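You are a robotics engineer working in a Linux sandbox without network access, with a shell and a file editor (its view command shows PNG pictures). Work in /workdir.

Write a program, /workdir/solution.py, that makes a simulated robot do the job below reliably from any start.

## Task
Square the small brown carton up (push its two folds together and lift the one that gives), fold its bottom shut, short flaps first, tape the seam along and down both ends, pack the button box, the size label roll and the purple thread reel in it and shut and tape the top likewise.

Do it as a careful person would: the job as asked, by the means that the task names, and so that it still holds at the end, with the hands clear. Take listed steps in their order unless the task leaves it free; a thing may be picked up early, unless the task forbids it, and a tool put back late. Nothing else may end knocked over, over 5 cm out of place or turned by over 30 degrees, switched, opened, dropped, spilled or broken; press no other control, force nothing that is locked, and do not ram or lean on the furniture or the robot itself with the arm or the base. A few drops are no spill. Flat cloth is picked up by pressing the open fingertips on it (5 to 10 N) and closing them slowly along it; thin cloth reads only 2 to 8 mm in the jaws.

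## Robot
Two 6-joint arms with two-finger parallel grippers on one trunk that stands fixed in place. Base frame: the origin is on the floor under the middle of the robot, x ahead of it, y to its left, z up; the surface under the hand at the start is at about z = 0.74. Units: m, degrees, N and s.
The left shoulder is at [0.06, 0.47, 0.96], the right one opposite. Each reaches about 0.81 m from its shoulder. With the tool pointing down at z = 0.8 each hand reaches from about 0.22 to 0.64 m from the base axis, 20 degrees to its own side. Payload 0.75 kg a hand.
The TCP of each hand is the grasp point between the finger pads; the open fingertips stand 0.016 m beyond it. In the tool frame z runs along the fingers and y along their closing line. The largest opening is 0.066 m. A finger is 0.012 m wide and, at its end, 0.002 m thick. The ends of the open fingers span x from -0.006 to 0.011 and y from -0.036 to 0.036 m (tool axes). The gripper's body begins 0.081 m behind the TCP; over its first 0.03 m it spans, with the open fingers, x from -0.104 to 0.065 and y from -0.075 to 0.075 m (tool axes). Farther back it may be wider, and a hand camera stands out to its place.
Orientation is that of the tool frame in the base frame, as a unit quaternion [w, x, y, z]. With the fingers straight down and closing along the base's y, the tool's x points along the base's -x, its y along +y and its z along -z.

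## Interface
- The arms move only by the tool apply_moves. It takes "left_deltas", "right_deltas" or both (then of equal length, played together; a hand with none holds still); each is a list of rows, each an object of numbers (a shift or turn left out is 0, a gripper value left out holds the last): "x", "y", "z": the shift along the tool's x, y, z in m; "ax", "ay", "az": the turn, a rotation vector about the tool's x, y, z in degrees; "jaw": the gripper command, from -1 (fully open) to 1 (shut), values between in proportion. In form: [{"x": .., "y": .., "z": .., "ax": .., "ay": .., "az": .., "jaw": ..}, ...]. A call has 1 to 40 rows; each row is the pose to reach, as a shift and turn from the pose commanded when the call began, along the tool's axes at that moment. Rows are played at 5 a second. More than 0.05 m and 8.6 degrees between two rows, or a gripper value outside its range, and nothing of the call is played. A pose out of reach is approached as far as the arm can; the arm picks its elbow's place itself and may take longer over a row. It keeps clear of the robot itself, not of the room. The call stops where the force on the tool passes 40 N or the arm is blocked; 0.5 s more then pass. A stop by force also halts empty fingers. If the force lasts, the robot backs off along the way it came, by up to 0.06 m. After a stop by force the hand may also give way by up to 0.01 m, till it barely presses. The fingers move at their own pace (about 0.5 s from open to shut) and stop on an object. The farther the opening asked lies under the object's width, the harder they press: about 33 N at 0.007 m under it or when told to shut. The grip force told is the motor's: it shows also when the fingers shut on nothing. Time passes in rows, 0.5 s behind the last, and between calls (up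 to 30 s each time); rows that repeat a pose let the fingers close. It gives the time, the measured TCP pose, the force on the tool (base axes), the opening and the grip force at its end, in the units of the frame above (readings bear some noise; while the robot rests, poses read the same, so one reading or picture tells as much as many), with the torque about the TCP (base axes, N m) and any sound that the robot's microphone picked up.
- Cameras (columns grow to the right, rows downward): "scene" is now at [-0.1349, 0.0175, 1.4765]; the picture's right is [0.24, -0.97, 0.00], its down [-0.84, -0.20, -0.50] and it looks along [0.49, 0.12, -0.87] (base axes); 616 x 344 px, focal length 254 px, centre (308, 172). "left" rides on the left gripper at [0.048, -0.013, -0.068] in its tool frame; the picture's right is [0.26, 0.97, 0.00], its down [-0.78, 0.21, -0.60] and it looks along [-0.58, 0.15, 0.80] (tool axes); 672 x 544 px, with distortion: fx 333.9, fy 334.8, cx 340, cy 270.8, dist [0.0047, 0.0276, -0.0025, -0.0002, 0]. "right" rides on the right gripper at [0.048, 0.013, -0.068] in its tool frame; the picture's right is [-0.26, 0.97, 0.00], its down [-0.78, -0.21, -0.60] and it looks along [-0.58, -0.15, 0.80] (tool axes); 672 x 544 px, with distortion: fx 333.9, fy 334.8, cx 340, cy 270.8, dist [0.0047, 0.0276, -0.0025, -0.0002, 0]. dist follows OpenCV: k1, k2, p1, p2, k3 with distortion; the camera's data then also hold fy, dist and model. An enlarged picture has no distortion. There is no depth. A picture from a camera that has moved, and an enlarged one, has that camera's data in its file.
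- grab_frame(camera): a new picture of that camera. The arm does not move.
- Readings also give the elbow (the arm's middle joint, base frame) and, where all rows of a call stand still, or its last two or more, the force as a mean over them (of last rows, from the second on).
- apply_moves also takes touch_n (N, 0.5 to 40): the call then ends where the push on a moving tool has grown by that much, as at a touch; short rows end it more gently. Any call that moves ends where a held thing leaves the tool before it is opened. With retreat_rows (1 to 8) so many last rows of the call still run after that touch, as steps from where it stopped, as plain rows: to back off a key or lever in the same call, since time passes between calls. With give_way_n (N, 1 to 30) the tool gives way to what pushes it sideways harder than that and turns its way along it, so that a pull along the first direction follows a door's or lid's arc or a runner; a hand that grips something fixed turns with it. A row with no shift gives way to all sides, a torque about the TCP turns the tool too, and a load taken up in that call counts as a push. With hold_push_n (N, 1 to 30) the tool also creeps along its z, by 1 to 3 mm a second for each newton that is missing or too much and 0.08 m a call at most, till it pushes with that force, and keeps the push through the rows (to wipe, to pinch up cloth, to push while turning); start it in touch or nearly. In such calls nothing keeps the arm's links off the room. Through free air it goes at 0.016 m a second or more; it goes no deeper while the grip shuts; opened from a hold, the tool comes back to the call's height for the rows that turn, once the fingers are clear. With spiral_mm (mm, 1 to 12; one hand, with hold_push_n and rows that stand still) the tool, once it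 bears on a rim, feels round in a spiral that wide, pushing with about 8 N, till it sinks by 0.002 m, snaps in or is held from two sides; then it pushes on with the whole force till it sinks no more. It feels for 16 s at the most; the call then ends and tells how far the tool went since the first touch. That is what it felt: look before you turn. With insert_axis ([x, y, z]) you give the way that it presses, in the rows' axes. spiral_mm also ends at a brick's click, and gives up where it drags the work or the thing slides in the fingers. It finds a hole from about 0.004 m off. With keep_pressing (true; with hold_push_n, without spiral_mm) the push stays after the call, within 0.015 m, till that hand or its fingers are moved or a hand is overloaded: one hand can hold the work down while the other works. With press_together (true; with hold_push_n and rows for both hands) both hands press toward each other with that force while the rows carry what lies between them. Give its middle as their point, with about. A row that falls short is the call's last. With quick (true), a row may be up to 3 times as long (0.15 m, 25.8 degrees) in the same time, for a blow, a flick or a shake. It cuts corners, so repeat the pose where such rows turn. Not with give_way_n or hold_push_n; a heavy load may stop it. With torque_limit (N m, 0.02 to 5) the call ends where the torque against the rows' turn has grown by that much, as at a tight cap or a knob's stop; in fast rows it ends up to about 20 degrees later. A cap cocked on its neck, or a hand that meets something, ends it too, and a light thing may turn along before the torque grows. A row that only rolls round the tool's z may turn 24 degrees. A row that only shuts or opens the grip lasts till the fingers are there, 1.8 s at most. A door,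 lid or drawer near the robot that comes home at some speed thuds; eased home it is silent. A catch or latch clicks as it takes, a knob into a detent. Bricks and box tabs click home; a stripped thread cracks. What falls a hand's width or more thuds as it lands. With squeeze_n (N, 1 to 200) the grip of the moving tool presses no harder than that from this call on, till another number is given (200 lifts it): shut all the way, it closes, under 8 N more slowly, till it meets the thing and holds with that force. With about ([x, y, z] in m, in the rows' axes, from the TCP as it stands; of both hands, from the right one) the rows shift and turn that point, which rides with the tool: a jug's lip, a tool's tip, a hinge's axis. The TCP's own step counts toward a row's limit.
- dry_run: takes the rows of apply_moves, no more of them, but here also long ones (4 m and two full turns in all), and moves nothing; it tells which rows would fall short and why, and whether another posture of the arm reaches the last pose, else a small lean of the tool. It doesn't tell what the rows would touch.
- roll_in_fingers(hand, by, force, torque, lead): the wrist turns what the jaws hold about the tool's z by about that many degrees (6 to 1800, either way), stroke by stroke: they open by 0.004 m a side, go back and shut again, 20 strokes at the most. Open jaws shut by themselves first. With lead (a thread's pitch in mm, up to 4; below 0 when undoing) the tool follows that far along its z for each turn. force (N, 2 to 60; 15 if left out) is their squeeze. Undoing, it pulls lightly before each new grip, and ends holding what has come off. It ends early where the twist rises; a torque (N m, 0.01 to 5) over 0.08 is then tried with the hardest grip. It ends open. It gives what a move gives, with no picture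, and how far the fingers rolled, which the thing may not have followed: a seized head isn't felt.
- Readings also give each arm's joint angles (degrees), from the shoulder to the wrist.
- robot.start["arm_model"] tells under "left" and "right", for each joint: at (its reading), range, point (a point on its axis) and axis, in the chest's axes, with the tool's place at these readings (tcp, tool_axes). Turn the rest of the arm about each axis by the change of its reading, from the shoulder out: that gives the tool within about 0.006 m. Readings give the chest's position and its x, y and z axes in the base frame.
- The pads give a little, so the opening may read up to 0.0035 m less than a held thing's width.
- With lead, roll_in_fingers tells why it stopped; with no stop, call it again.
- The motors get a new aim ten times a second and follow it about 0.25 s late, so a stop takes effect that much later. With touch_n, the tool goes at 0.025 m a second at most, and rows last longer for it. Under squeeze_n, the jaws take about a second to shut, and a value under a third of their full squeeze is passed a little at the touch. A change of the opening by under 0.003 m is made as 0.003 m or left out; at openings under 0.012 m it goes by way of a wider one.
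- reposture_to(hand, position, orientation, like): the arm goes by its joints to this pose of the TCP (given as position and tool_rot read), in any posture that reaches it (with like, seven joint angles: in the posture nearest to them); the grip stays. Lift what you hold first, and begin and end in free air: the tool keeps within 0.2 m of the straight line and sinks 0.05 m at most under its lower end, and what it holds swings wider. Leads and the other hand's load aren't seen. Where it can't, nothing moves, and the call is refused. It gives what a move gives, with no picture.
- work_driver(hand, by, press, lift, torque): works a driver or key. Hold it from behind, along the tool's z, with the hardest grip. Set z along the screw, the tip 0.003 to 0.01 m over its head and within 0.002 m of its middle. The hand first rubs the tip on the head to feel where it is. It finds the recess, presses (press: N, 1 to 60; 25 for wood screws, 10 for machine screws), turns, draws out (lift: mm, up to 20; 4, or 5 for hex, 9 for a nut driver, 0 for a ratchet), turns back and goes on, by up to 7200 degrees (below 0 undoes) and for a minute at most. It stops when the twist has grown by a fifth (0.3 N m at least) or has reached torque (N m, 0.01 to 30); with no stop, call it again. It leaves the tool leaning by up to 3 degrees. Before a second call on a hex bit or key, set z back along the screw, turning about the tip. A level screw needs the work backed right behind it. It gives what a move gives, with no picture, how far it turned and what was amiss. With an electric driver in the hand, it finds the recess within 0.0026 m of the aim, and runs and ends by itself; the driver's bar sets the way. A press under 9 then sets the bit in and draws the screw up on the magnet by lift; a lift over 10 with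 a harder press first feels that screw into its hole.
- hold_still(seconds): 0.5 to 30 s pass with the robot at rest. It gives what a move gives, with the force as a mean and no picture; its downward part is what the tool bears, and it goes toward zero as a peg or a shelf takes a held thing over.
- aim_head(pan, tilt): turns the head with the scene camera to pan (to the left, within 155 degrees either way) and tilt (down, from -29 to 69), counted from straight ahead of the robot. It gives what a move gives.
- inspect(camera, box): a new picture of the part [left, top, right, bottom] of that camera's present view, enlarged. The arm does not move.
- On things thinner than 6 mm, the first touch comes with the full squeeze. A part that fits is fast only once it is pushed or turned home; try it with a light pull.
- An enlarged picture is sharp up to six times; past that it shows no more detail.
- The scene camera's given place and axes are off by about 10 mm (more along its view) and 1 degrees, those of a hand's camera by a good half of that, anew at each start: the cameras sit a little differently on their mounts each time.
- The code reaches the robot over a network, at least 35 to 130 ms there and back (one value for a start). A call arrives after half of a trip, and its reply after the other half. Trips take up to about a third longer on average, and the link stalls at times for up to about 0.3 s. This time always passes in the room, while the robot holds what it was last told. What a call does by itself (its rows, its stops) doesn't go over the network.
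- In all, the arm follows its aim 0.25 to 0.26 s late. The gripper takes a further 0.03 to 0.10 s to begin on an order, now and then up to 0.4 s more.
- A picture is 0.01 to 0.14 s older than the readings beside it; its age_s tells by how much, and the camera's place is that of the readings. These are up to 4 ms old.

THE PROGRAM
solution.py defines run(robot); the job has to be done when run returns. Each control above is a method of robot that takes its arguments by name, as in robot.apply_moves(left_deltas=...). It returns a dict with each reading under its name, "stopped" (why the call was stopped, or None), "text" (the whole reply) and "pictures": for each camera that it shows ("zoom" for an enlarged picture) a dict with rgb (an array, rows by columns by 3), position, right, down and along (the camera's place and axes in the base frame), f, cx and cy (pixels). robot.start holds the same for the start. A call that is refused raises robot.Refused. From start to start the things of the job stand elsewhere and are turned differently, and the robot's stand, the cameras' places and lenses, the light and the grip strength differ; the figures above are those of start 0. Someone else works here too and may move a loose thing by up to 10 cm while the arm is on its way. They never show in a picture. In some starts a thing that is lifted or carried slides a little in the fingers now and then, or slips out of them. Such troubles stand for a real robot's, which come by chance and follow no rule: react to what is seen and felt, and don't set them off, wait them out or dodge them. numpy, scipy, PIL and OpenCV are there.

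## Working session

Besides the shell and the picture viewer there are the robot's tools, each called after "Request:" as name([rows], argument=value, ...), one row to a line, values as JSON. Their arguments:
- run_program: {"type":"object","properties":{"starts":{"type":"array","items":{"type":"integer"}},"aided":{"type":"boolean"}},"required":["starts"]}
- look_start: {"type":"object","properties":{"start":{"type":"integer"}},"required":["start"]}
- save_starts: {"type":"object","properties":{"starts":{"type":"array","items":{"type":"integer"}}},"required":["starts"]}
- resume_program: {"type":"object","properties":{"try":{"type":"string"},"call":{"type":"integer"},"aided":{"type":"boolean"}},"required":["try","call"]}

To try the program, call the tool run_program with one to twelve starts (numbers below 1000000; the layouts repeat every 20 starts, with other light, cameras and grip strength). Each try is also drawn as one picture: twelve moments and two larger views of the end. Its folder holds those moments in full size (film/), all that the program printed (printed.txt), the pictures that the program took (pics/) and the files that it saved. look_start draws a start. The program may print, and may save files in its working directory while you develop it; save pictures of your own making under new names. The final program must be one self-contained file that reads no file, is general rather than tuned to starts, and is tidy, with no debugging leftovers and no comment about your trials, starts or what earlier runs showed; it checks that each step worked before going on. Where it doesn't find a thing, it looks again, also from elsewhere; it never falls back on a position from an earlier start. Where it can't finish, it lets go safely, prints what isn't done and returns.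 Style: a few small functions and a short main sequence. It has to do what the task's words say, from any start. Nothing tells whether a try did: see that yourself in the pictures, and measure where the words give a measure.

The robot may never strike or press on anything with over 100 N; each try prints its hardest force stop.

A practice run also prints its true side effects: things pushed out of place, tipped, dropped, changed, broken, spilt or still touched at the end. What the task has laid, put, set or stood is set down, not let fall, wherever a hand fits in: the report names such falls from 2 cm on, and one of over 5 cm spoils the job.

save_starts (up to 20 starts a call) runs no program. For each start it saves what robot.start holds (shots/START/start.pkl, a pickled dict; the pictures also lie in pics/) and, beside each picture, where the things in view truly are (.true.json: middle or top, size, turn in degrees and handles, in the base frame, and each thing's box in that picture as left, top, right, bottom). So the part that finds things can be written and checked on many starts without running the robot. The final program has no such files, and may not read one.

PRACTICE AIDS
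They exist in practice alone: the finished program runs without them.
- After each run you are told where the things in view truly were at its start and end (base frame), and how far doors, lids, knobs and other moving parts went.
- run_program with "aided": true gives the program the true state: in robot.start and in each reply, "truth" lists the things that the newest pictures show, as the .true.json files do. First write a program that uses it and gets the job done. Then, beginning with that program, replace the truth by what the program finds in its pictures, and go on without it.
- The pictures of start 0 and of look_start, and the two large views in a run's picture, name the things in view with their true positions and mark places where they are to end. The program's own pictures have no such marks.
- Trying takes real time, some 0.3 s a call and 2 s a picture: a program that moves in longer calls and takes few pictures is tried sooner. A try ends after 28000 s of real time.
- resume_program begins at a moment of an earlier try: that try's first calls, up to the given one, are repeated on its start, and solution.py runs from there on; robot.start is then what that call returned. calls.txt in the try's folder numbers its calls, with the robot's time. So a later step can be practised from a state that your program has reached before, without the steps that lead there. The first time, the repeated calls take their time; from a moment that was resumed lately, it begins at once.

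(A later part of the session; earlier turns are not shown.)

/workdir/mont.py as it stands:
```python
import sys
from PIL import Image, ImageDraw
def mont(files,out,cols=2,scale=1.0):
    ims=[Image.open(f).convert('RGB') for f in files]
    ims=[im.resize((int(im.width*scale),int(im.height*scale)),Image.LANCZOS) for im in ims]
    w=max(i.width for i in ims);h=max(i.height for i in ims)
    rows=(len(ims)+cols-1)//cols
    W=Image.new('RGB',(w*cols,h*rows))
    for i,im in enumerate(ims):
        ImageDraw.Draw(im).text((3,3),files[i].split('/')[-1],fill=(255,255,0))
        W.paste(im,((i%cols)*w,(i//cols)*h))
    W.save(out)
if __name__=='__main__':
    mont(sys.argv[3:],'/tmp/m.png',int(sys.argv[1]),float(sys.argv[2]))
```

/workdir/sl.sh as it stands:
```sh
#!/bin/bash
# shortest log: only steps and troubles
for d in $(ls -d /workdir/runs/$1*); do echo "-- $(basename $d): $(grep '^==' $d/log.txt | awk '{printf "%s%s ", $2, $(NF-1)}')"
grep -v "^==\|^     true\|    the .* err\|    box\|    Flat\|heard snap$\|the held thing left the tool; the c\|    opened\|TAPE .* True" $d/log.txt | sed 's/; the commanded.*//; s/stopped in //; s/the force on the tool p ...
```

```bash
cd /workdir; ./sl.sh 087 120 30
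```

```text
-- 087_start42: 0#0 1#8 2#43 3#50 4#51 
    cal 7 4 (1 -13 -15) [-0.6 -0.2  0. ] L [-1.4 -0.1  0.5  1.2  2.   0. ] R [-1.3 -0.2  0.9  2.9 -1.2  0. ]
    cal 14 10 (4 -12 -14) [-0.5 -0.2  0. ] L [-1.7 -0.2  0.5  1.3  2.   0. ] R [-1.1 -0.2  0.7  3.1 -1.8  0. ]
FAILED Failed('the carton could not be brought into reach') drag_into_reach:902 < open_and_stand:985 < run_steps:1636
-- 087_start44: 0#0 1#8 2#26 3#33 4#34 5#118 6#138 7#195 8#220 9#356 10#371 11#485 12#542 13#568 14#636 end#637 
    cal 7 7 (20 1 -23) [0.5 0.5 0.4] L [ 0.4  0.   0.3 -4.5  0.9  0. ] R [ 0.4  0.3  0.3  0.1 -3.4  0. ]
  #59 STOP row 5 (right hand): force at 42 N 
  #60 STOP row 5 (right hand): force at 43 N 
    GRIP ('(3 0 0)', ([ 0. , -8.3,  0. ]))
    TAPE shows False
    GRIP ('(-2 0 0)', ([ 0. , -7.3,  0. ]))
    GRIP ('(2 0 0)', ([ 0. , -7.9,  0. ]))
  #617 heard snap, rip, snap
-- 087_start45: 0#0 1#8 2#26 3#33 4#34 5#201 6#220 7#273 8#313 9#386 10#403 11#494 12#533 13#574 
    cal 7 6 (2 5 11) [ 0.4 -0.5 -1.1] L [ 1.3  0.2 -0.3 -4.2 -0.1  0. ] R [ 0.6 -0.2  0.4 -2.8 -0.5  0. ]
  #59 STOP row 5 (right hand): force at 47 N 
  #141 STOP row 3 (right hand): force at 43 N 
  #168 STOP row 1 (right hand): force at 40 N 
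    GRIP ('(8 0 0)', ([  0. , -15.8,   0. ]))
    GRIP ('(9 0 0)', ([  0. , -12.2,   0. ]))
  #606 heard snap, rip
    TAPE shows False
    GRIP ('(3 0 0)', ([  0. , -11.1,   0. ]))
    TAPE ran False
    GRIP ('(7 0 0)', ([  0. , -11.2,   0. ]))
    TAPE ran False
  #820 heard thud
  #820 DROPPED something slipped out of the fingers
FAILED Failed('the tape gun was not found') locate:807 < g:1644 < tidy_gun:1253 < tape:1354 < run_steps:1636
-- 087_start47: 0#0 1#8 2#26 3#33 4#34 
    cal 6 6 (1 -2 10) [ 0.2 -0.5 -0.6] L [ 1.5 -0.3  0.3 -4.6 -0.2  0. ] R [ 0.3  0.2  0.6 -2.7 -0.8  0. ]
  #42 STOP row 3 (right hand): force at 42 N 
  #103 STOP row 2 (right hand): force at 44 N 
  #140 STOP row 3 (right hand): force at 43 N 
  #152 STOP row 14 (left hand): force at 40 N 
  #189 STOP row 3 (right hand): force at 42 N 
  #201 STOP row 14 (left hand): force at 40 N 
  #247 STOP row 13 (left hand): force at 40 N 
  #278 STOP row 3 (right hand): force at 40 N 
  #281 STOP row 5 (left hand): force at 40 N 
  #290 STOP row 14 (left hand): force at 40 N 
  #339 STOP row 20 (left hand): force at 40 N 
FAILED Failed('the carton would not open') open_and_stand:988 < run_steps:1636
-- 087_start48: 0#0 1#7 2#25 3#32 4#33 5#114 6#133 7#187 8#226 9#295 10#311 11#426 12#470 13#498 14#568 end#569 
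    cal 6 7 (0 4 3) [ 1.  -0.6  0.6] L [ 1.  -0.1 -0.4 -4.2  0.7  0. ] R [ 1.3 -0.   0.6 -3.7 -3.4  0. ]
    the tape gun (453 -484) -5 
  #57 STOP row 3 (right hand): force at 47 N 
    GRIP ('(13 0 0)', ([ 0. , -6.4,  0. ]))
    GRIP ('(16 0 0)', ([ 0. , -8.3,  0. ]))
  #530 heard snap, rip
  #548 heard snap, rip
-- 087_start53: 0#0 1#7 2#25 3#32 4#82 5#192 6#212 7#269 8#309 
    cal 6 7 (16 -8 -25) [-0.4  0.1 -0.1] L [-0.7 -0.5  0.4 -0.5 -0.   0. ] R [-0.5 -0.1  0.2  0.9 -2.7  0. ]
  #133 STOP row 5 (right hand): force at 42 N 
  #134 STOP row 5 (right hand): force at 41 N 
    GRIP ('(18 0 0)', ([  0. , -10.3,   0. ]))
    TAPE shows False
    GRIP None
    GRIP ('(15 0 0)', ([0. , 0.1, 0. ]))
    TAPE ran False
    GRIP None
FAILED Failed('the tape would not hold') tape:1357 < run_steps:1636
```

```bash
cd /workdir && f(){ awk -v a=$2 -v b=$3 '{n=substr($1,2)+0} n>=a && n<=b' runs/$1/trace.txt | sed 's/<open_and_[0-9]*//; s/ w0//; s/z(7[0-9 ]*)//; s/STOP.*/STOP/; s/ t[0-9]* / /' | cut -c1-${4:-140}; }; declare -f f > fn.sh; f 087_start44 55 62; echo; f 087_start47 39 62; grep "opened\|Flat" runs/087_start47/log.txt | cut -c1-120 | head -14
```

```text
#55 settle331<lift_fold925 |L (309 -123 761) e(0 0 1) F(-3 14 4) |R (369 -320 787) e(2 -1 1) F(3 -2 -2) w66
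#56 settle331<lift_fold925 |R (366 -319 784) e(-1 0 -2) F(2 0 3) w66
#57 settle331<lift_fold925 |R (367 -320 786) e(0 0 0) F(-3 1 -6) w66
#58 feel236<lift_fold926 |R (368 -320 772) e(1 0 -2) F(-3 -1 6) w66
#59 feel236<lift_fold926 |R (366 -320 768) e(-2 -1 9) F(-3 -2 3) w65 STOP
#60 feel236<lift_fold926 |R (365 -321 768) e(0 -1 13) F(-2 -3 3) w65 STOP
#61 feel238<lift_fold926 |R (365 -321 769) e(0 0 1) F(-5 -3 7) w65
#62 feel236<lift_fold927 |L (309 -124 755) e(0 -1 7) F(-3 11 5)

#39 settle331<lift_fold925 |L (304 20 759) e(-1 0 -1) F(0 1 -6)
#40 feel236<lift_fold926 |R (356 -179 771) e(-1 -1 -1) F(-5 -3 5) w66
#41 feel236<lift_fold926 |R (355 -180 765) e(-1 -1 7) F(-12 -16 27) w64
#42 feel236<lift_fold926 |R (355 -179 766) e(-1 0 14) F(-2 -2 3) w65 STOP
#43 feel238<lift_fold926 |R (356 -179 766) e(0 0 1) F(-6 -4 7) w65
#44 feel236<lift_fold927 |L (305 19 749) e(0 -1 1) F(-1 3 10)
#45 feel236<lift_fold927 |L (306 17 749) e(1 -3 13) F(-12 21 32)
#46 feel238<lift_fold927 |L (307 19 763) e(1 -1 13) F(3 -7 -7) || (437 34 742) y-92 t0  
#47 lift_fold928 |L (304 20 784) e(1 0 13) F(4 -6 -7)
#48 creep229<lift_fold929 |L (302 19 778) e(-1 -1 14) F(-4 8 5)
#49 creep229<lift_fold929 |L (305 20 763) e(0 0 3) F(-3 6 6)
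#50 creep229<lift_fold929 |L (308 20 758) e(-1 0 1) F(-3 6 6)
#51 creep229<lift_fold929 |L (311 19 756) e(0 -1 1) F(-3 5 5)
#52 creep229<lift_fold929 |L (316 20 756) e(1 0 0) F(-2 4 3)
#53 creep229<lift_fold929 |L (318 21 753) e(-1 1 -1) F(-4 8 4)
#54 lift_fold930 |L (330 7 751) e(3 -13 20) F(-8 11 22) w1 || (448 24 742) y-91 t0  
#55 lift_fold931 |R (358 -163 766) e(2 -7 1) F(-3 -4 -5) w66 || (448 23 742) y-91 t0  lw=6
#56 lift_fold932 |L (334 4 751) e(-5 -16 20) F(-11 11 22) w1 |R (359 -125 846) e(3 -8 -2) F(-1 -4 -8) w66 || (452 21 742) y-91 t0  lw=49
#57 look389<see_lifte828 || (452 21 742) y-91 t0  lw=49 rbof=6
#58 lift_fold934 |R (353 -153 790) e(-3 0 2) F(-4 -2 5) w66 || (453 20 742) y-91 t0  lw=20
#59 lift_fold935 |R (355 -202 806) e(-1 0 3) F(5 4 -7) w66
#60 lift_fold936 |L (308 21 858) e(-1 1 -2) F(0 1 -6) || (453 21 742) y-91 t0  lw=19
#61 park348<lift_fold937 |L (306 21 996) e(-3 1 -4) F(0 0 -4) |R (352 -204 944) e(-4 -2 1) F(-2 1 -7) w66
#62 travel343<park349 |L (260 364 1067) e(-10 4 7) F(5 -4 4) |R (267 -538 1061) e(-3 2 1) F(0 2 -6) w66
    Flat (427 32) yaw -90.2 err (0 -3) -0.2
    Flat (427 32) yaw -90.3 err (0 -3) -0.3
    opened 48 tilt 3 (452 21 742) y-91 t0 z(740 744) lw=49 rbof=6
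    Flat (452 18) yaw -92.5 err (0 -3) -1.5
    opened 20 tilt -0 (453 21 742) y-91 t0 z(740 744) lw=19
    Flat (455 18) yaw -91.3 err (2 -3) -0.3
    Flat (455 -94) yaw -88.5 err (15 -12) 4.5
    Flat (452 -9) yaw -94.6 err (11 -2) -3.6
    Flat (434 38) yaw -89.5 err (5 0) -1.5
    opened 12 tilt -8 (463 40 765) y-98 t180 z(763 767) lw=8
    Flat (481 40) yaw -98.8 err (18 0) -0.8
    Flat (474 40) yaw -100.9 err (9 -1) -2.9
    Flat (460 37) yaw -95.2 err (2 -1) -1.2
    opened 29 tilt 0 (489 80 788) y-98 t160 z(750 827) lw=14 rtf=-3
```

```bash
cd /workdir && . ./fn.sh; f 087_start47 64 100 150 | grep -v "wait\|park" | sed 's/<stand_up[0-9]*//' | head -30; for r in 44 45 48 53; do echo $r $(grep ease_open runs/087_start$r/trace.txt | grep -o " t[0-9]* z" | tr -d 'z\n') "| before:" $(grep -B3 -m1 ease_open runs/087_start$r/trace.txt | grep -o "|| .* t[0-9]* z" | grep -o " t[0-9]* z"| tr -d 'z\n'); done; python3 mont.py 3 0.5 runs/087_start47/film/0[2-7]*
```

```text
#64 look389<see_lifte828
#65 travel343 |R (447 -201 865) e(-3 -1 -4) F(-5 -2 2) w66
#66 stand_up967 |R (446 -202 783) e(-3 -2 -6) F(-6 -2 4) w66
#67 settle331 |R (448 -201 786) e(-1 -1 -3) F(-3 0 -6) w66
#68 settle331 |R (448 -201 788) e(-1 -1 -1) F(-3 0 -7) w66
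#69 stand_up969 |R (451 -133 882) e(0 3 -1) F(2 2 4) w40 || (455 35 774) y-91 t20  lw=19
#70 stand_up969 |R (451 -143 867) e(0 2 2) F(1 2 4) w8 || (455 43 783) y-91 t25  
#71 stand_up973 |R (450 -257 930) e(1 3 0) F(-1 0 3) w8 || (452 -52 921) y-91 t5 z(912 930) 
#72 stand_up974 |R (450 -260 931) e(1 0 1) F(-8 0 2) w8 || (450 -63 876) y-92 t93 z(802 950) 
#73 stand_up975 |R (453 -259 849) e(4 1 7) F(-7 -1 10) w8 || (450 -51 854) y-91 t95 z(806 902) 
#74 ease_open944 |R (453 -258 849) e(4 1 7) F(-6 -1 9) w7
#76 ease_open944 |R (454 -259 845) e(5 1 3) F(-3 -1 4) w8 || (450 -52 854) y-91 t95 z(806 902) 
#78 ease_open944 |R (453 -259 844) e(5 1 2) F(2 -1 1) w13 || (437 -55 857) y-92 t99 z(809 905) lw=11
#80 ease_open944 |R (452 -258 843) e(4 2 1) F(-5 0 2) w17 || (437 -55 857) y-93 t99 z(810 905) lw=12
#82 ease_open944 |R (452 -258 843) e(4 2 1) F(-2 -1 2) w18 || (481 -58 853) y-104 t115 z(806 900) lw=10
#84 ease_open944 |R (452 -258 843) e(4 2 1) F(-2 -1 2) w25 || (496 -62 846) y-109 t125  lw=10
#86 ease_open944 |R (452 -258 843) e(4 2 1) F(0 -1 1) w30 || (504 -63 837) y-111 t131  lw=10
#88 ease_open944 |R (453 -259 842) e(4 1 0) F(2 0 0) w34 || (502 -62 835) y-111 t135  lw=11
#90 ease_open944 |R (452 -258 842) e(4 2 0) F(1 1 0) w46 || (473 -55 820) y-103 t147  lw=12
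#92 ease_open944 |R (453 -258 842) e(4 2 0) F(-1 0 2) w55 || (477 -55 815) y-103 t150  lw=12
#94 ease_open944 |R (452 -258 842) e(4 2 0) F(-1 0 1) w66 || (480 -56 811) y-102 t152  lw=12
#96 stand_up978 |R (449 -318 852) e(0 2 0) F(-2 1 -6) w66 || (483 -115 815) y-104 t151  lw=12
#100 look389<see_box837
44 t92 t95 t92 t90 | before: t2 t91 t92 t92
45 t86 t80 t78 t76 t55 t49 t44 t37 t32 t32 t26 t87 t86 t84 t83 t85 t86 t90 | before: t4 t87 t88
48 t90 t87 t87 t89 t89 t90 t90 | before: t2 t90 t91
53 t90 t88 t88 t90 | before: t1 t90 t90
```

View /tmp/m.png

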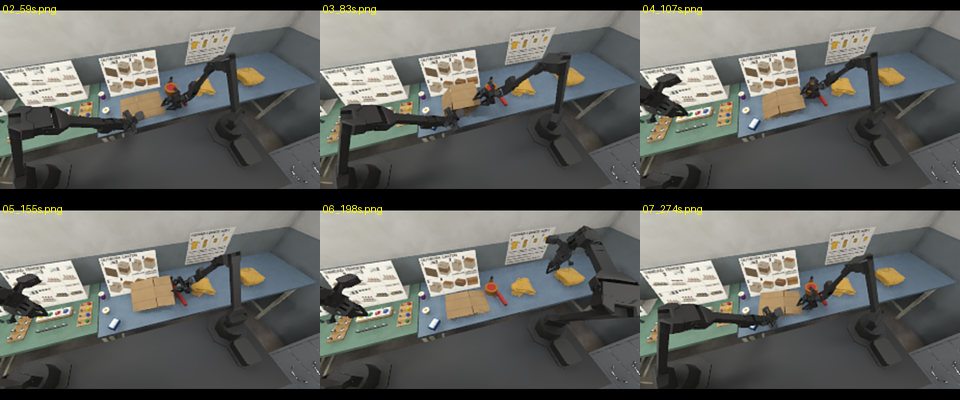

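```bash
cd /workdir && ls && wc -l src/* && cat src/a_arm.py
```

```text
build.sh
dev
fake.py
fake2.py
fk.sh
fn.sh
heard.py
lg.sh
lib.py
ls.sh
mk.sh
mont.py
names.py
ortho.py
pics
runs
shots
sl.sh
solution.py
src
start0
t
tp.sh
tr.sh
trial.sh
trs.sh
zs.sh
  390 src/a_arm.py
  325 src/b_see.py
  144 src/c_cal.py
  209 src/d_square.py
  320 src/e_shut.py
  149 src/f_goods.py
   33 src/z_main.py
 1570 total
"""Squares up a flat carton, tapes its bottom, packs three things in it and tapes it shut.

All poses are those of the fingertips, in the base frame: (position, tool axes, jaw opening).
The scene camera and the arms' joint offsets are calibrated against each other at the start.
"""
from contextlib import contextmanager, suppress
from dataclasses import dataclass, replace
from itertools import product

import cv2
import numpy as np
from scipy.optimize import least_squares, minimize
from scipy.spatial.transform import Rotation

X, Y, Z = np.eye(3)
TABLE = 0.74
DECK_EDGE, DECK_TOP = 0.176, 0.845
OPEN, SHUT = 0.066, 0.0
TCP_TO_TIP = 0.016


class Failed(Exception):
    """A step that could not be done."""


class Dropped(Failed):
    """What a hand was to carry has been missed or has slipped out of it."""


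# ---------------------------------------------------------------- geometry

def sin(degrees):
    return np.sin(np.radians(degrees))


def cos(degrees):
    return np.cos(np.radians(degrees))


def norm(vector):
    return float(np.linalg.norm(vector))


def unit(vector):
    return np.asarray(vector, float) / norm(vector)


def heading(yaw):
    return np.array([cos(yaw), sin(yaw), 0.0])


def yaw_of(vector):
    return float(np.degrees(np.arctan2(vector[1], vector[0])))


def wrap(angle, period=360):
    return (angle + period / 2) % period - period / 2


def at_height(point, z):
    return np.array([point[0], point[1], z], float)


def rot(axis, degrees):
    return Rotation.from_rotvec(unit(axis) * np.radians(degrees)).as_matrix()


def turn_between(first, second):
    """The rotation vector, in degrees and in the axes of the first, that leads to the second."""
    return np.degrees(Rotation.from_matrix(first.T @ second).as_rotvec())


def frame(fingers, closing):
    """Tool axes with the fingers along a direction and the closing line as near to another as can be."""
    z = unit(fingers)
    y = unit(closing - z * (z @ closing))
    return np.column_stack([np.cross(y, z), y, z])


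def aim(yaw, pitch):
    """Tool axes with the fingers toward yaw, pitched down, the closing line level and the big camera on top."""
    return frame(cos(pitch) * heading(yaw) - sin(pitch) * Z, heading(yaw + 90))


def cuboid(xs, ys, zs):
    return np.array(list(product(xs, ys, zs)), float)


def cylinder(radius, heights, x=0.0, y=0.0):
    return np.array([[x + radius * cos(a), y + radius * sin(a), z] for z in heights for a in range(0, 360, 15)])


# points on the open fingers, their rail, the small camera and the big one
HAND_HULL = np.vstack([*(cuboid(np.linspace(-1, 1, 3) * (0.005 + 0.4 * d), (-0.036 - d / 3, 0.036 + d / 3), (-d,)) for d in (0, 0.02, 0.04)),
                       cuboid((-0.028, 0.028), np.linspace(-0.075, 0.075, 7), (-0.097, -0.116)),
                       cuboid((0.065,), (-0.028, 0, 0.028), (-0.084, -0.116)),
                       cuboid((-0.11, -0.07), (-0.035, 0, 0.035), (-0.116, -0.156))])


# ---------------------------------------------------------------- arms

class Arm:
    """One arm: its kinematics, the pose that it is meant to have and the pose that it was last sent."""
    UPPER, FORE, HAND, KINK, REACH = 0.30594, 0.3, 0.21575, 11.25, 0.602
    LIMITS = np.array([[-175, 175], [-104, 100], [2, 178], [-175, 175], [8, 126], [-175, 175]], float)
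    FRICTION = np.array([0.18, 0.62, 0.4, 0.2, 0.15, 0.22])
    DROOP = np.array([0, 0.5, 0, 0, 0, 0])
    ELBOW_FLEX = 3.5

    def __init__(self, rig, name):
        self.rig, self.name = rig, name
        self.side = 1 if name == 'left' else -1
        self.shoulder = np.array([0.06, 0.47 * self.side, 0.96])
        self.offsets = np.zeros(6)
        self.hull, self.carrying, self.jaw = HAND_HULL, False, OPEN
        self.adopt()

    def links(self, q):
        """The level direction of the arm's plane, and the forearm's axes."""
        out = heading(-self.side * q[0])
        fore, across = sin(q[1] + q[2]) * out + cos(q[1] + q[2]) * Z, np.cross(Z, out)
        return out, np.column_stack([np.cross(across, fore), across, fore])

    def forward(self, q):
        out, fore = self.links(q)
        wrist = [-self.side * q[3], q[4], -self.side * q[5]]
        axes = fore @ Rotation.from_euler('ZYZ', wrist, degrees=True).as_matrix()
        elbow = self.shoulder + self.UPPER * (sin(q[1] + self.KINK) * out + cos(q[1] + self.KINK) * Z)
        return elbow + self.FORE * fore[:, 2] + self.HAND * axes[:, 2], axes

    def stretch(self, p, R):
        """The way from the shoulder to the wrist, its angle from upright, and how much farther the arm would reach."""
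        d = p - self.HAND * R[:, 2] - self.shoulder
        slope = np.degrees(np.arccos(d[2] / norm(d)))
        return d, slope, min(self.REACH, (self.UPPER + self.FORE) * cos(max(0, slope - 81))) - norm(d)

    def inverse(self, p, R, near=None):
        """Joint angles for a pose, or for the nearest one in reach; without near, the wrist is not flipped."""
        d, slope, spare = self.stretch(p, R)
        span = norm(d) + min(0, spare)
        upper, fore = (np.degrees(np.arccos((a * a + span * span - b * b) / (2 * a * span)))
                       for a, b in ((self.UPPER, self.FORE), (self.FORE, self.UPPER)))
        arm = [-self.side * yaw_of(d), slope - upper - self.KINK, upper + fore + self.KINK]
        M = self.links(arm)[1].T @ R
        q = np.array([*arm, -self.side * yaw_of(M[:, 2]), np.degrees(np.arccos(np.clip(M[2, 2], -1, 1))),
                      -self.side * yaw_of(M[2] * [-1, 1, 0])])
        if near is None:
            return q
        flipped = q * [1, 1, 1, 1, -1, 1] + [0, 0, 0, 180, 0, 180]
        return near + min((wrap(k - near) for k in (q, flipped)), key=norm)

    def error(self, q):
        """By how much the true joint angles exceed their readings."""
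        out, fore = self.links(q)
        lever = out @ (self.FORE * fore[:, 2] + self.HAND * self.forward(q)[1][:, 2])
        return self.offsets + [0, 0, self.ELBOW_FLEX * (lever - 0.36), 0, 0, 0]

    def margin(self, poses):
        """How easily a path is followed: the least room, in degrees or mm, to a joint limit or to full stretch."""
        q = np.degrees(np.unwrap(np.radians([self.inverse(p, R) for p, R, *_ in poses]), axis=0))
        spare = min(self.stretch(p, R)[2] for p, R, *_ in poses)
        return min((q - self.LIMITS[:, 0]).min(), (self.LIMITS[:, 1] - q).min(), 1000 * spare)

    def lowest(self, p, R):
        return p[2] + (self.hull @ R[2]).min()

    def deck_room(self, p, R):
        """How far the hand keeps off the robot's deck, as the robot itself reckons it."""
        q = self.inverse(p, R)
        p, R = self.forward(q - self.error(q))
        corners = p + self.hull @ R.T
        return np.maximum(corners[:, 0] - DECK_EDGE, corners[:, 2] - DECK_TOP).min()

    def reading(self, name):
        return self.rig.last[f'{self.name}_{name}']

    def read_joints(self):
        w, x, y, z = self.reading('tool_rot')
        R = Rotation.from_quat([x, y, z, w]).as_matrix()
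        coarse = np.delete(self.reading('joint angles'), 2)
        return self.inverse(np.array(self.reading('position')) + TCP_TO_TIP * R[:, 2], R, coarse)

    def measured(self):
        """The pose that the hand truly has."""
        q = self.read_joints()
        return self.forward(q + self.error(q))

    def where(self, point=(0, 0, 0)):
        p, R = self.measured()
        return p + R @ point

    def raw(self, q):
        """The TCP pose that the motors read at these motor angles."""
        p, R = self.forward(q)
        return p - TCP_TO_TIP * R[:, 2], R

    def adopt(self):
        """Takes the measured pose as the one meant, as the robot does after a stop."""
        q = self.read_joints()
        self.q, self.sent = q + self.error(q), self.raw(q)
        self.p, self.R = self.forward(self.q)
        self.bias, self.sliding, self.in_step = np.zeros(3), np.zeros(6), False

    def command(self, p, R, jaw):
        """Makes a pose the one meant and gives what to send for it, allowing for offsets, droop and friction."""
        q = self.inverse(p + self.bias, R, self.q)
        self.sliding = np.clip(self.sliding + (q - self.q) / 0.08, -1, 1)
        self.p, self.R, self.jaw, self.q = p, R, jaw, q
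        motor = q - self.error(q) - self.DROOP + self.FRICTION * self.sliding
        motor[2] = max(motor[2], 18.0)
        return self.raw(motor)

    def row(self, start, pose, jaw):
        values = (*(start[1].T @ (pose[0] - start[0])), *turn_between(start[1], pose[1]), 1 - 2 * jaw / OPEN)
        return dict(zip(('x', 'y', 'z', 'ax', 'ay', 'az', 'jaw'), map(float, values)))

    def move(self, p=None, R=None, jaw=None, **options):
        return self.rig.move({self: [(p, R, jaw)]}, **options)

    def shift(self, by, **options):
        return self.move(self.p + by, **options)

    def follow(self, path, **options):
        return self.rig.move({self: path}, **options)

    def creep(self, points):
        """Goes through points that lie close together, correcting its aim at each."""
        for p in points:
            self.move(p, step=0.003)
            self.bias = self.bias + 0.8 * (self.p - self.where())

    def feel(self):
        """Lowers the hand bit by bit till it sinks no more, and gives that height."""
        for _ in range(8):
            height = self.where()[2]
            self.move(at_height(self.p, height - 0.013), step=0.003)
            if self.where()[2] > height - 0.0015:
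                self.move(at_height(self.p, height))
                return height
        raise Failed('nothing was felt under the hand')

    def grip(self, jaw):
        """Sets the opening, slowly."""
        self.hull, self.carrying = HAND_HULL, False
        for _ in range(3):
            width = min(self.reading('width'), OPEN)
            steps = max(1, int(abs(jaw - width) / 0.005))
            if self.follow([(None, None, float(w)) for w in np.linspace(width, jaw, steps + 1)[1:].clip(0, OPEN)]):
                return

    def take(self, least_width):
        """Shuts the fingers on something that is to be carried."""
        self.grip(SHUT)
        self.carrying = True
        if self.reading('width') < least_width:
            raise Dropped('the fingers shut on nothing')


def fill_in(arm, path):
    """The way points of a path, behind the arm's present pose, with what is left out kept from before."""
    poses = [(arm.p, arm.R, arm.jaw)]
    for point in path:
        point = tuple(point) + (None,) * (3 - len(point))
        poses.append(tuple(old if new is None else new for new, old in zip(point, poses[-1])))
    return poses


def subdivide(paths, step, turn):
    """Cuts the arms' paths alike into rows that shift and turn no more than step and turn."""
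    full = {arm: fill_in(arm, path) for arm, path in paths.items()}
    rows = {arm: [] for arm in paths}
    for k in range(len(next(iter(paths.values())))):
        legs = {arm: (poses[k + 1][0] - poses[k][0], turn_between(poses[k][1], poses[k + 1][1])) for arm, poses in full.items()}
        count = int(max(max(norm(d) / step, norm(r) / turn) for d, r in legs.values()) + 0.999) or 1
        for arm, (d, r) in legs.items():
            (p, R, _), jaw = full[arm][k], full[arm][k + 1][2]
            rows[arm] += [(p + d * t, R @ Rotation.from_rotvec(np.radians(r) * t).as_matrix(), jaw)
                          for t in np.arange(1, count + 1) / count]
    return rows


class Rig:
    """The robot: both arms, the scene camera and what was heard."""
    PARK = {'left': np.array([0.27, 0.36, 1.06]), 'right': np.array([0.27, -0.54, 1.06])}

    def __init__(self, robot):
        self.robot, self.last, self.heard = robot, robot.start, ''
        self.left, self.right = Arm(self, 'left'), Arm(self, 'right')
        self.camera_error, self.colour_gain, self.scene = np.zeros(6), np.ones(3), robot.start['pictures']['scene']
        self.carton = self.gun = self.gun_home = self.grip = self.goods = self.spot = self.back = None

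    def call(self, name, **arguments):
        reply = getattr(self.robot, name)(**arguments)
        if 'left_position' in reply:
            self.last = reply
        self.heard += str(reply.get('heard') or '')
        return reply

    def wait(self, seconds):
        self.call('hold_still', seconds=seconds)

    def move(self, paths, step=0.03, turn=5.5, **options):
        """Plays {arm: [pose, ...]} for one arm or both together; tells whether it ran to its end."""
        rows = subdivide(paths, step, turn)
        for first in range(0, len(next(iter(rows.values()))), 28):
            deltas = {}
            for arm, poses in rows.items():
                start = arm.sent
                deltas[f'{arm.name}_deltas'] = []
                for p, R, jaw in poses[first:first + 28]:
                    arm.sent = arm.command(p, R, jaw)
                    deltas[f'{arm.name}_deltas'].append(arm.row(start, arm.sent, jaw))
            reply = self.call('apply_moves', **deltas, **options)
            if reply['stopped'] or 'out of reach' in reply['text']:
                for arm in rows:
                    arm.adopt()
                if 'held thing' in str(reply['stopped']) and any(arm.carrying for arm in rows):
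                    raise Dropped('something slipped out of the fingers')
                return False
        return True

    def settle(self, *arms, point=(0, 0, 0), within=0.0015):
        """Corrects the aim of hands in free air till they stand where they are meant to."""
        for _ in range(4):
            misses = {arm: arm.p + arm.R @ point - arm.where(point) for arm in arms}
            misses = {arm: miss for arm, miss in misses.items() if norm(miss) > within}
            if not misses:
                return
            for arm, miss in misses.items():
                arm.bias = arm.bias + 0.8 * miss * min(1, 0.015 / norm(miss))
            self.move({arm: [()] for arm in misses})

    def travel(self, goals):
        """Goes by the joints to {arm: pose} through free air, no lower than the lower end."""
        ends = {arm: arm.inverse(*goal[:2]) for arm, goal in goals.items()}
        count = 1 + int(max(np.abs(q - arm.q).max() for arm, q in ends.items()) / 4)
        paths = {}
        for arm, q in ends.items():
            poses = [arm.forward(k) for k in np.linspace(arm.q, q, count + 1)]
            floor = min(arm.lowest(*poses[0]), arm.lowest(*poses[-1]))
            paths[arm] = [(p + max(0, floor - arm.lowest(p, R)) * Z, R, *goals[arm][2:]) for p, R in poses[1:]]
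            arm.bias = np.zeros(3)
        if not self.move(paths):
            raise Failed('an arm was held up on its way')

    def park(self, *arms, clear=0.99):
        """Lifts the hands to a clear height and takes them out of the camera's view."""
        self.move({arm: [(arm.p + max(0, min(0.14, clear - arm.lowest(arm.p, arm.R))) * Z,)] for arm in arms})
        self.travel({arm: (self.PARK[arm.name], aim(-40 * arm.side, 75)) for arm in arms})
        for arm in arms:
            if not arm.in_step:
                x, y, z, w = map(float, Rotation.from_matrix(arm.sent[1]).as_quat())
                self.call('reposture_to', hand=arm.name, position=arm.sent[0].tolist(), orientation=[w, x, y, z],
                          like=np.insert(arm.q, 2, 0).tolist())
                arm.in_step = True

    def withdraw(self):
        """Lets go of whatever is held and parks the hands."""
        for arm in (self.right, self.left):
            if arm.carrying:
                arm.grip(OPEN)
            if norm(arm.p - self.PARK[arm.name]) > 0.02:
                self.park(arm)

    @contextmanager
    def attempt(self):
        """A piece of work that is given up where its thing slips away; the hands are parked after it."""
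        with suppress(Dropped):
            yield
        self.withdraw()

    def turn_head(self, pan):
        """Turns the head, and with it the camera's error."""
        self.call('aim_head', pan=pan, tilt=52)
        pictures = self.scene, self.call('grab_frame', camera='scene')['pictures']['scene']
        before, after = (np.array([picture[k] for k in ('right', 'down', 'along')]) for picture in pictures)
        self.scene, self.camera_error = pictures[1], (self.camera_error.reshape(2, 3) @ before.T @ after).ravel()

    def overview(self, pan):
        self.turn_head(pan)
        return self.look(at_height(0.56 * heading(pan) - 0.1 * X, TABLE), 0.5)

    def look(self, point, half_width):
        """An enlarged picture of the scene round a point."""
        whole = View(self.scene, self.camera_error, self.colour_gain)
        half = whole.f * half_width / norm(point - whole.origin) * np.array([1, 0.56])
        middle = np.clip(whole.project(point), half, whole.val.shape[::-1] - half)
        box = [int(k) for k in (*(middle - half), *(middle + half))]
        return View(self.call('inspect', camera='scene', box=box)['pictures']['zoom'], self.camera_error, self.colour_gain)
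```

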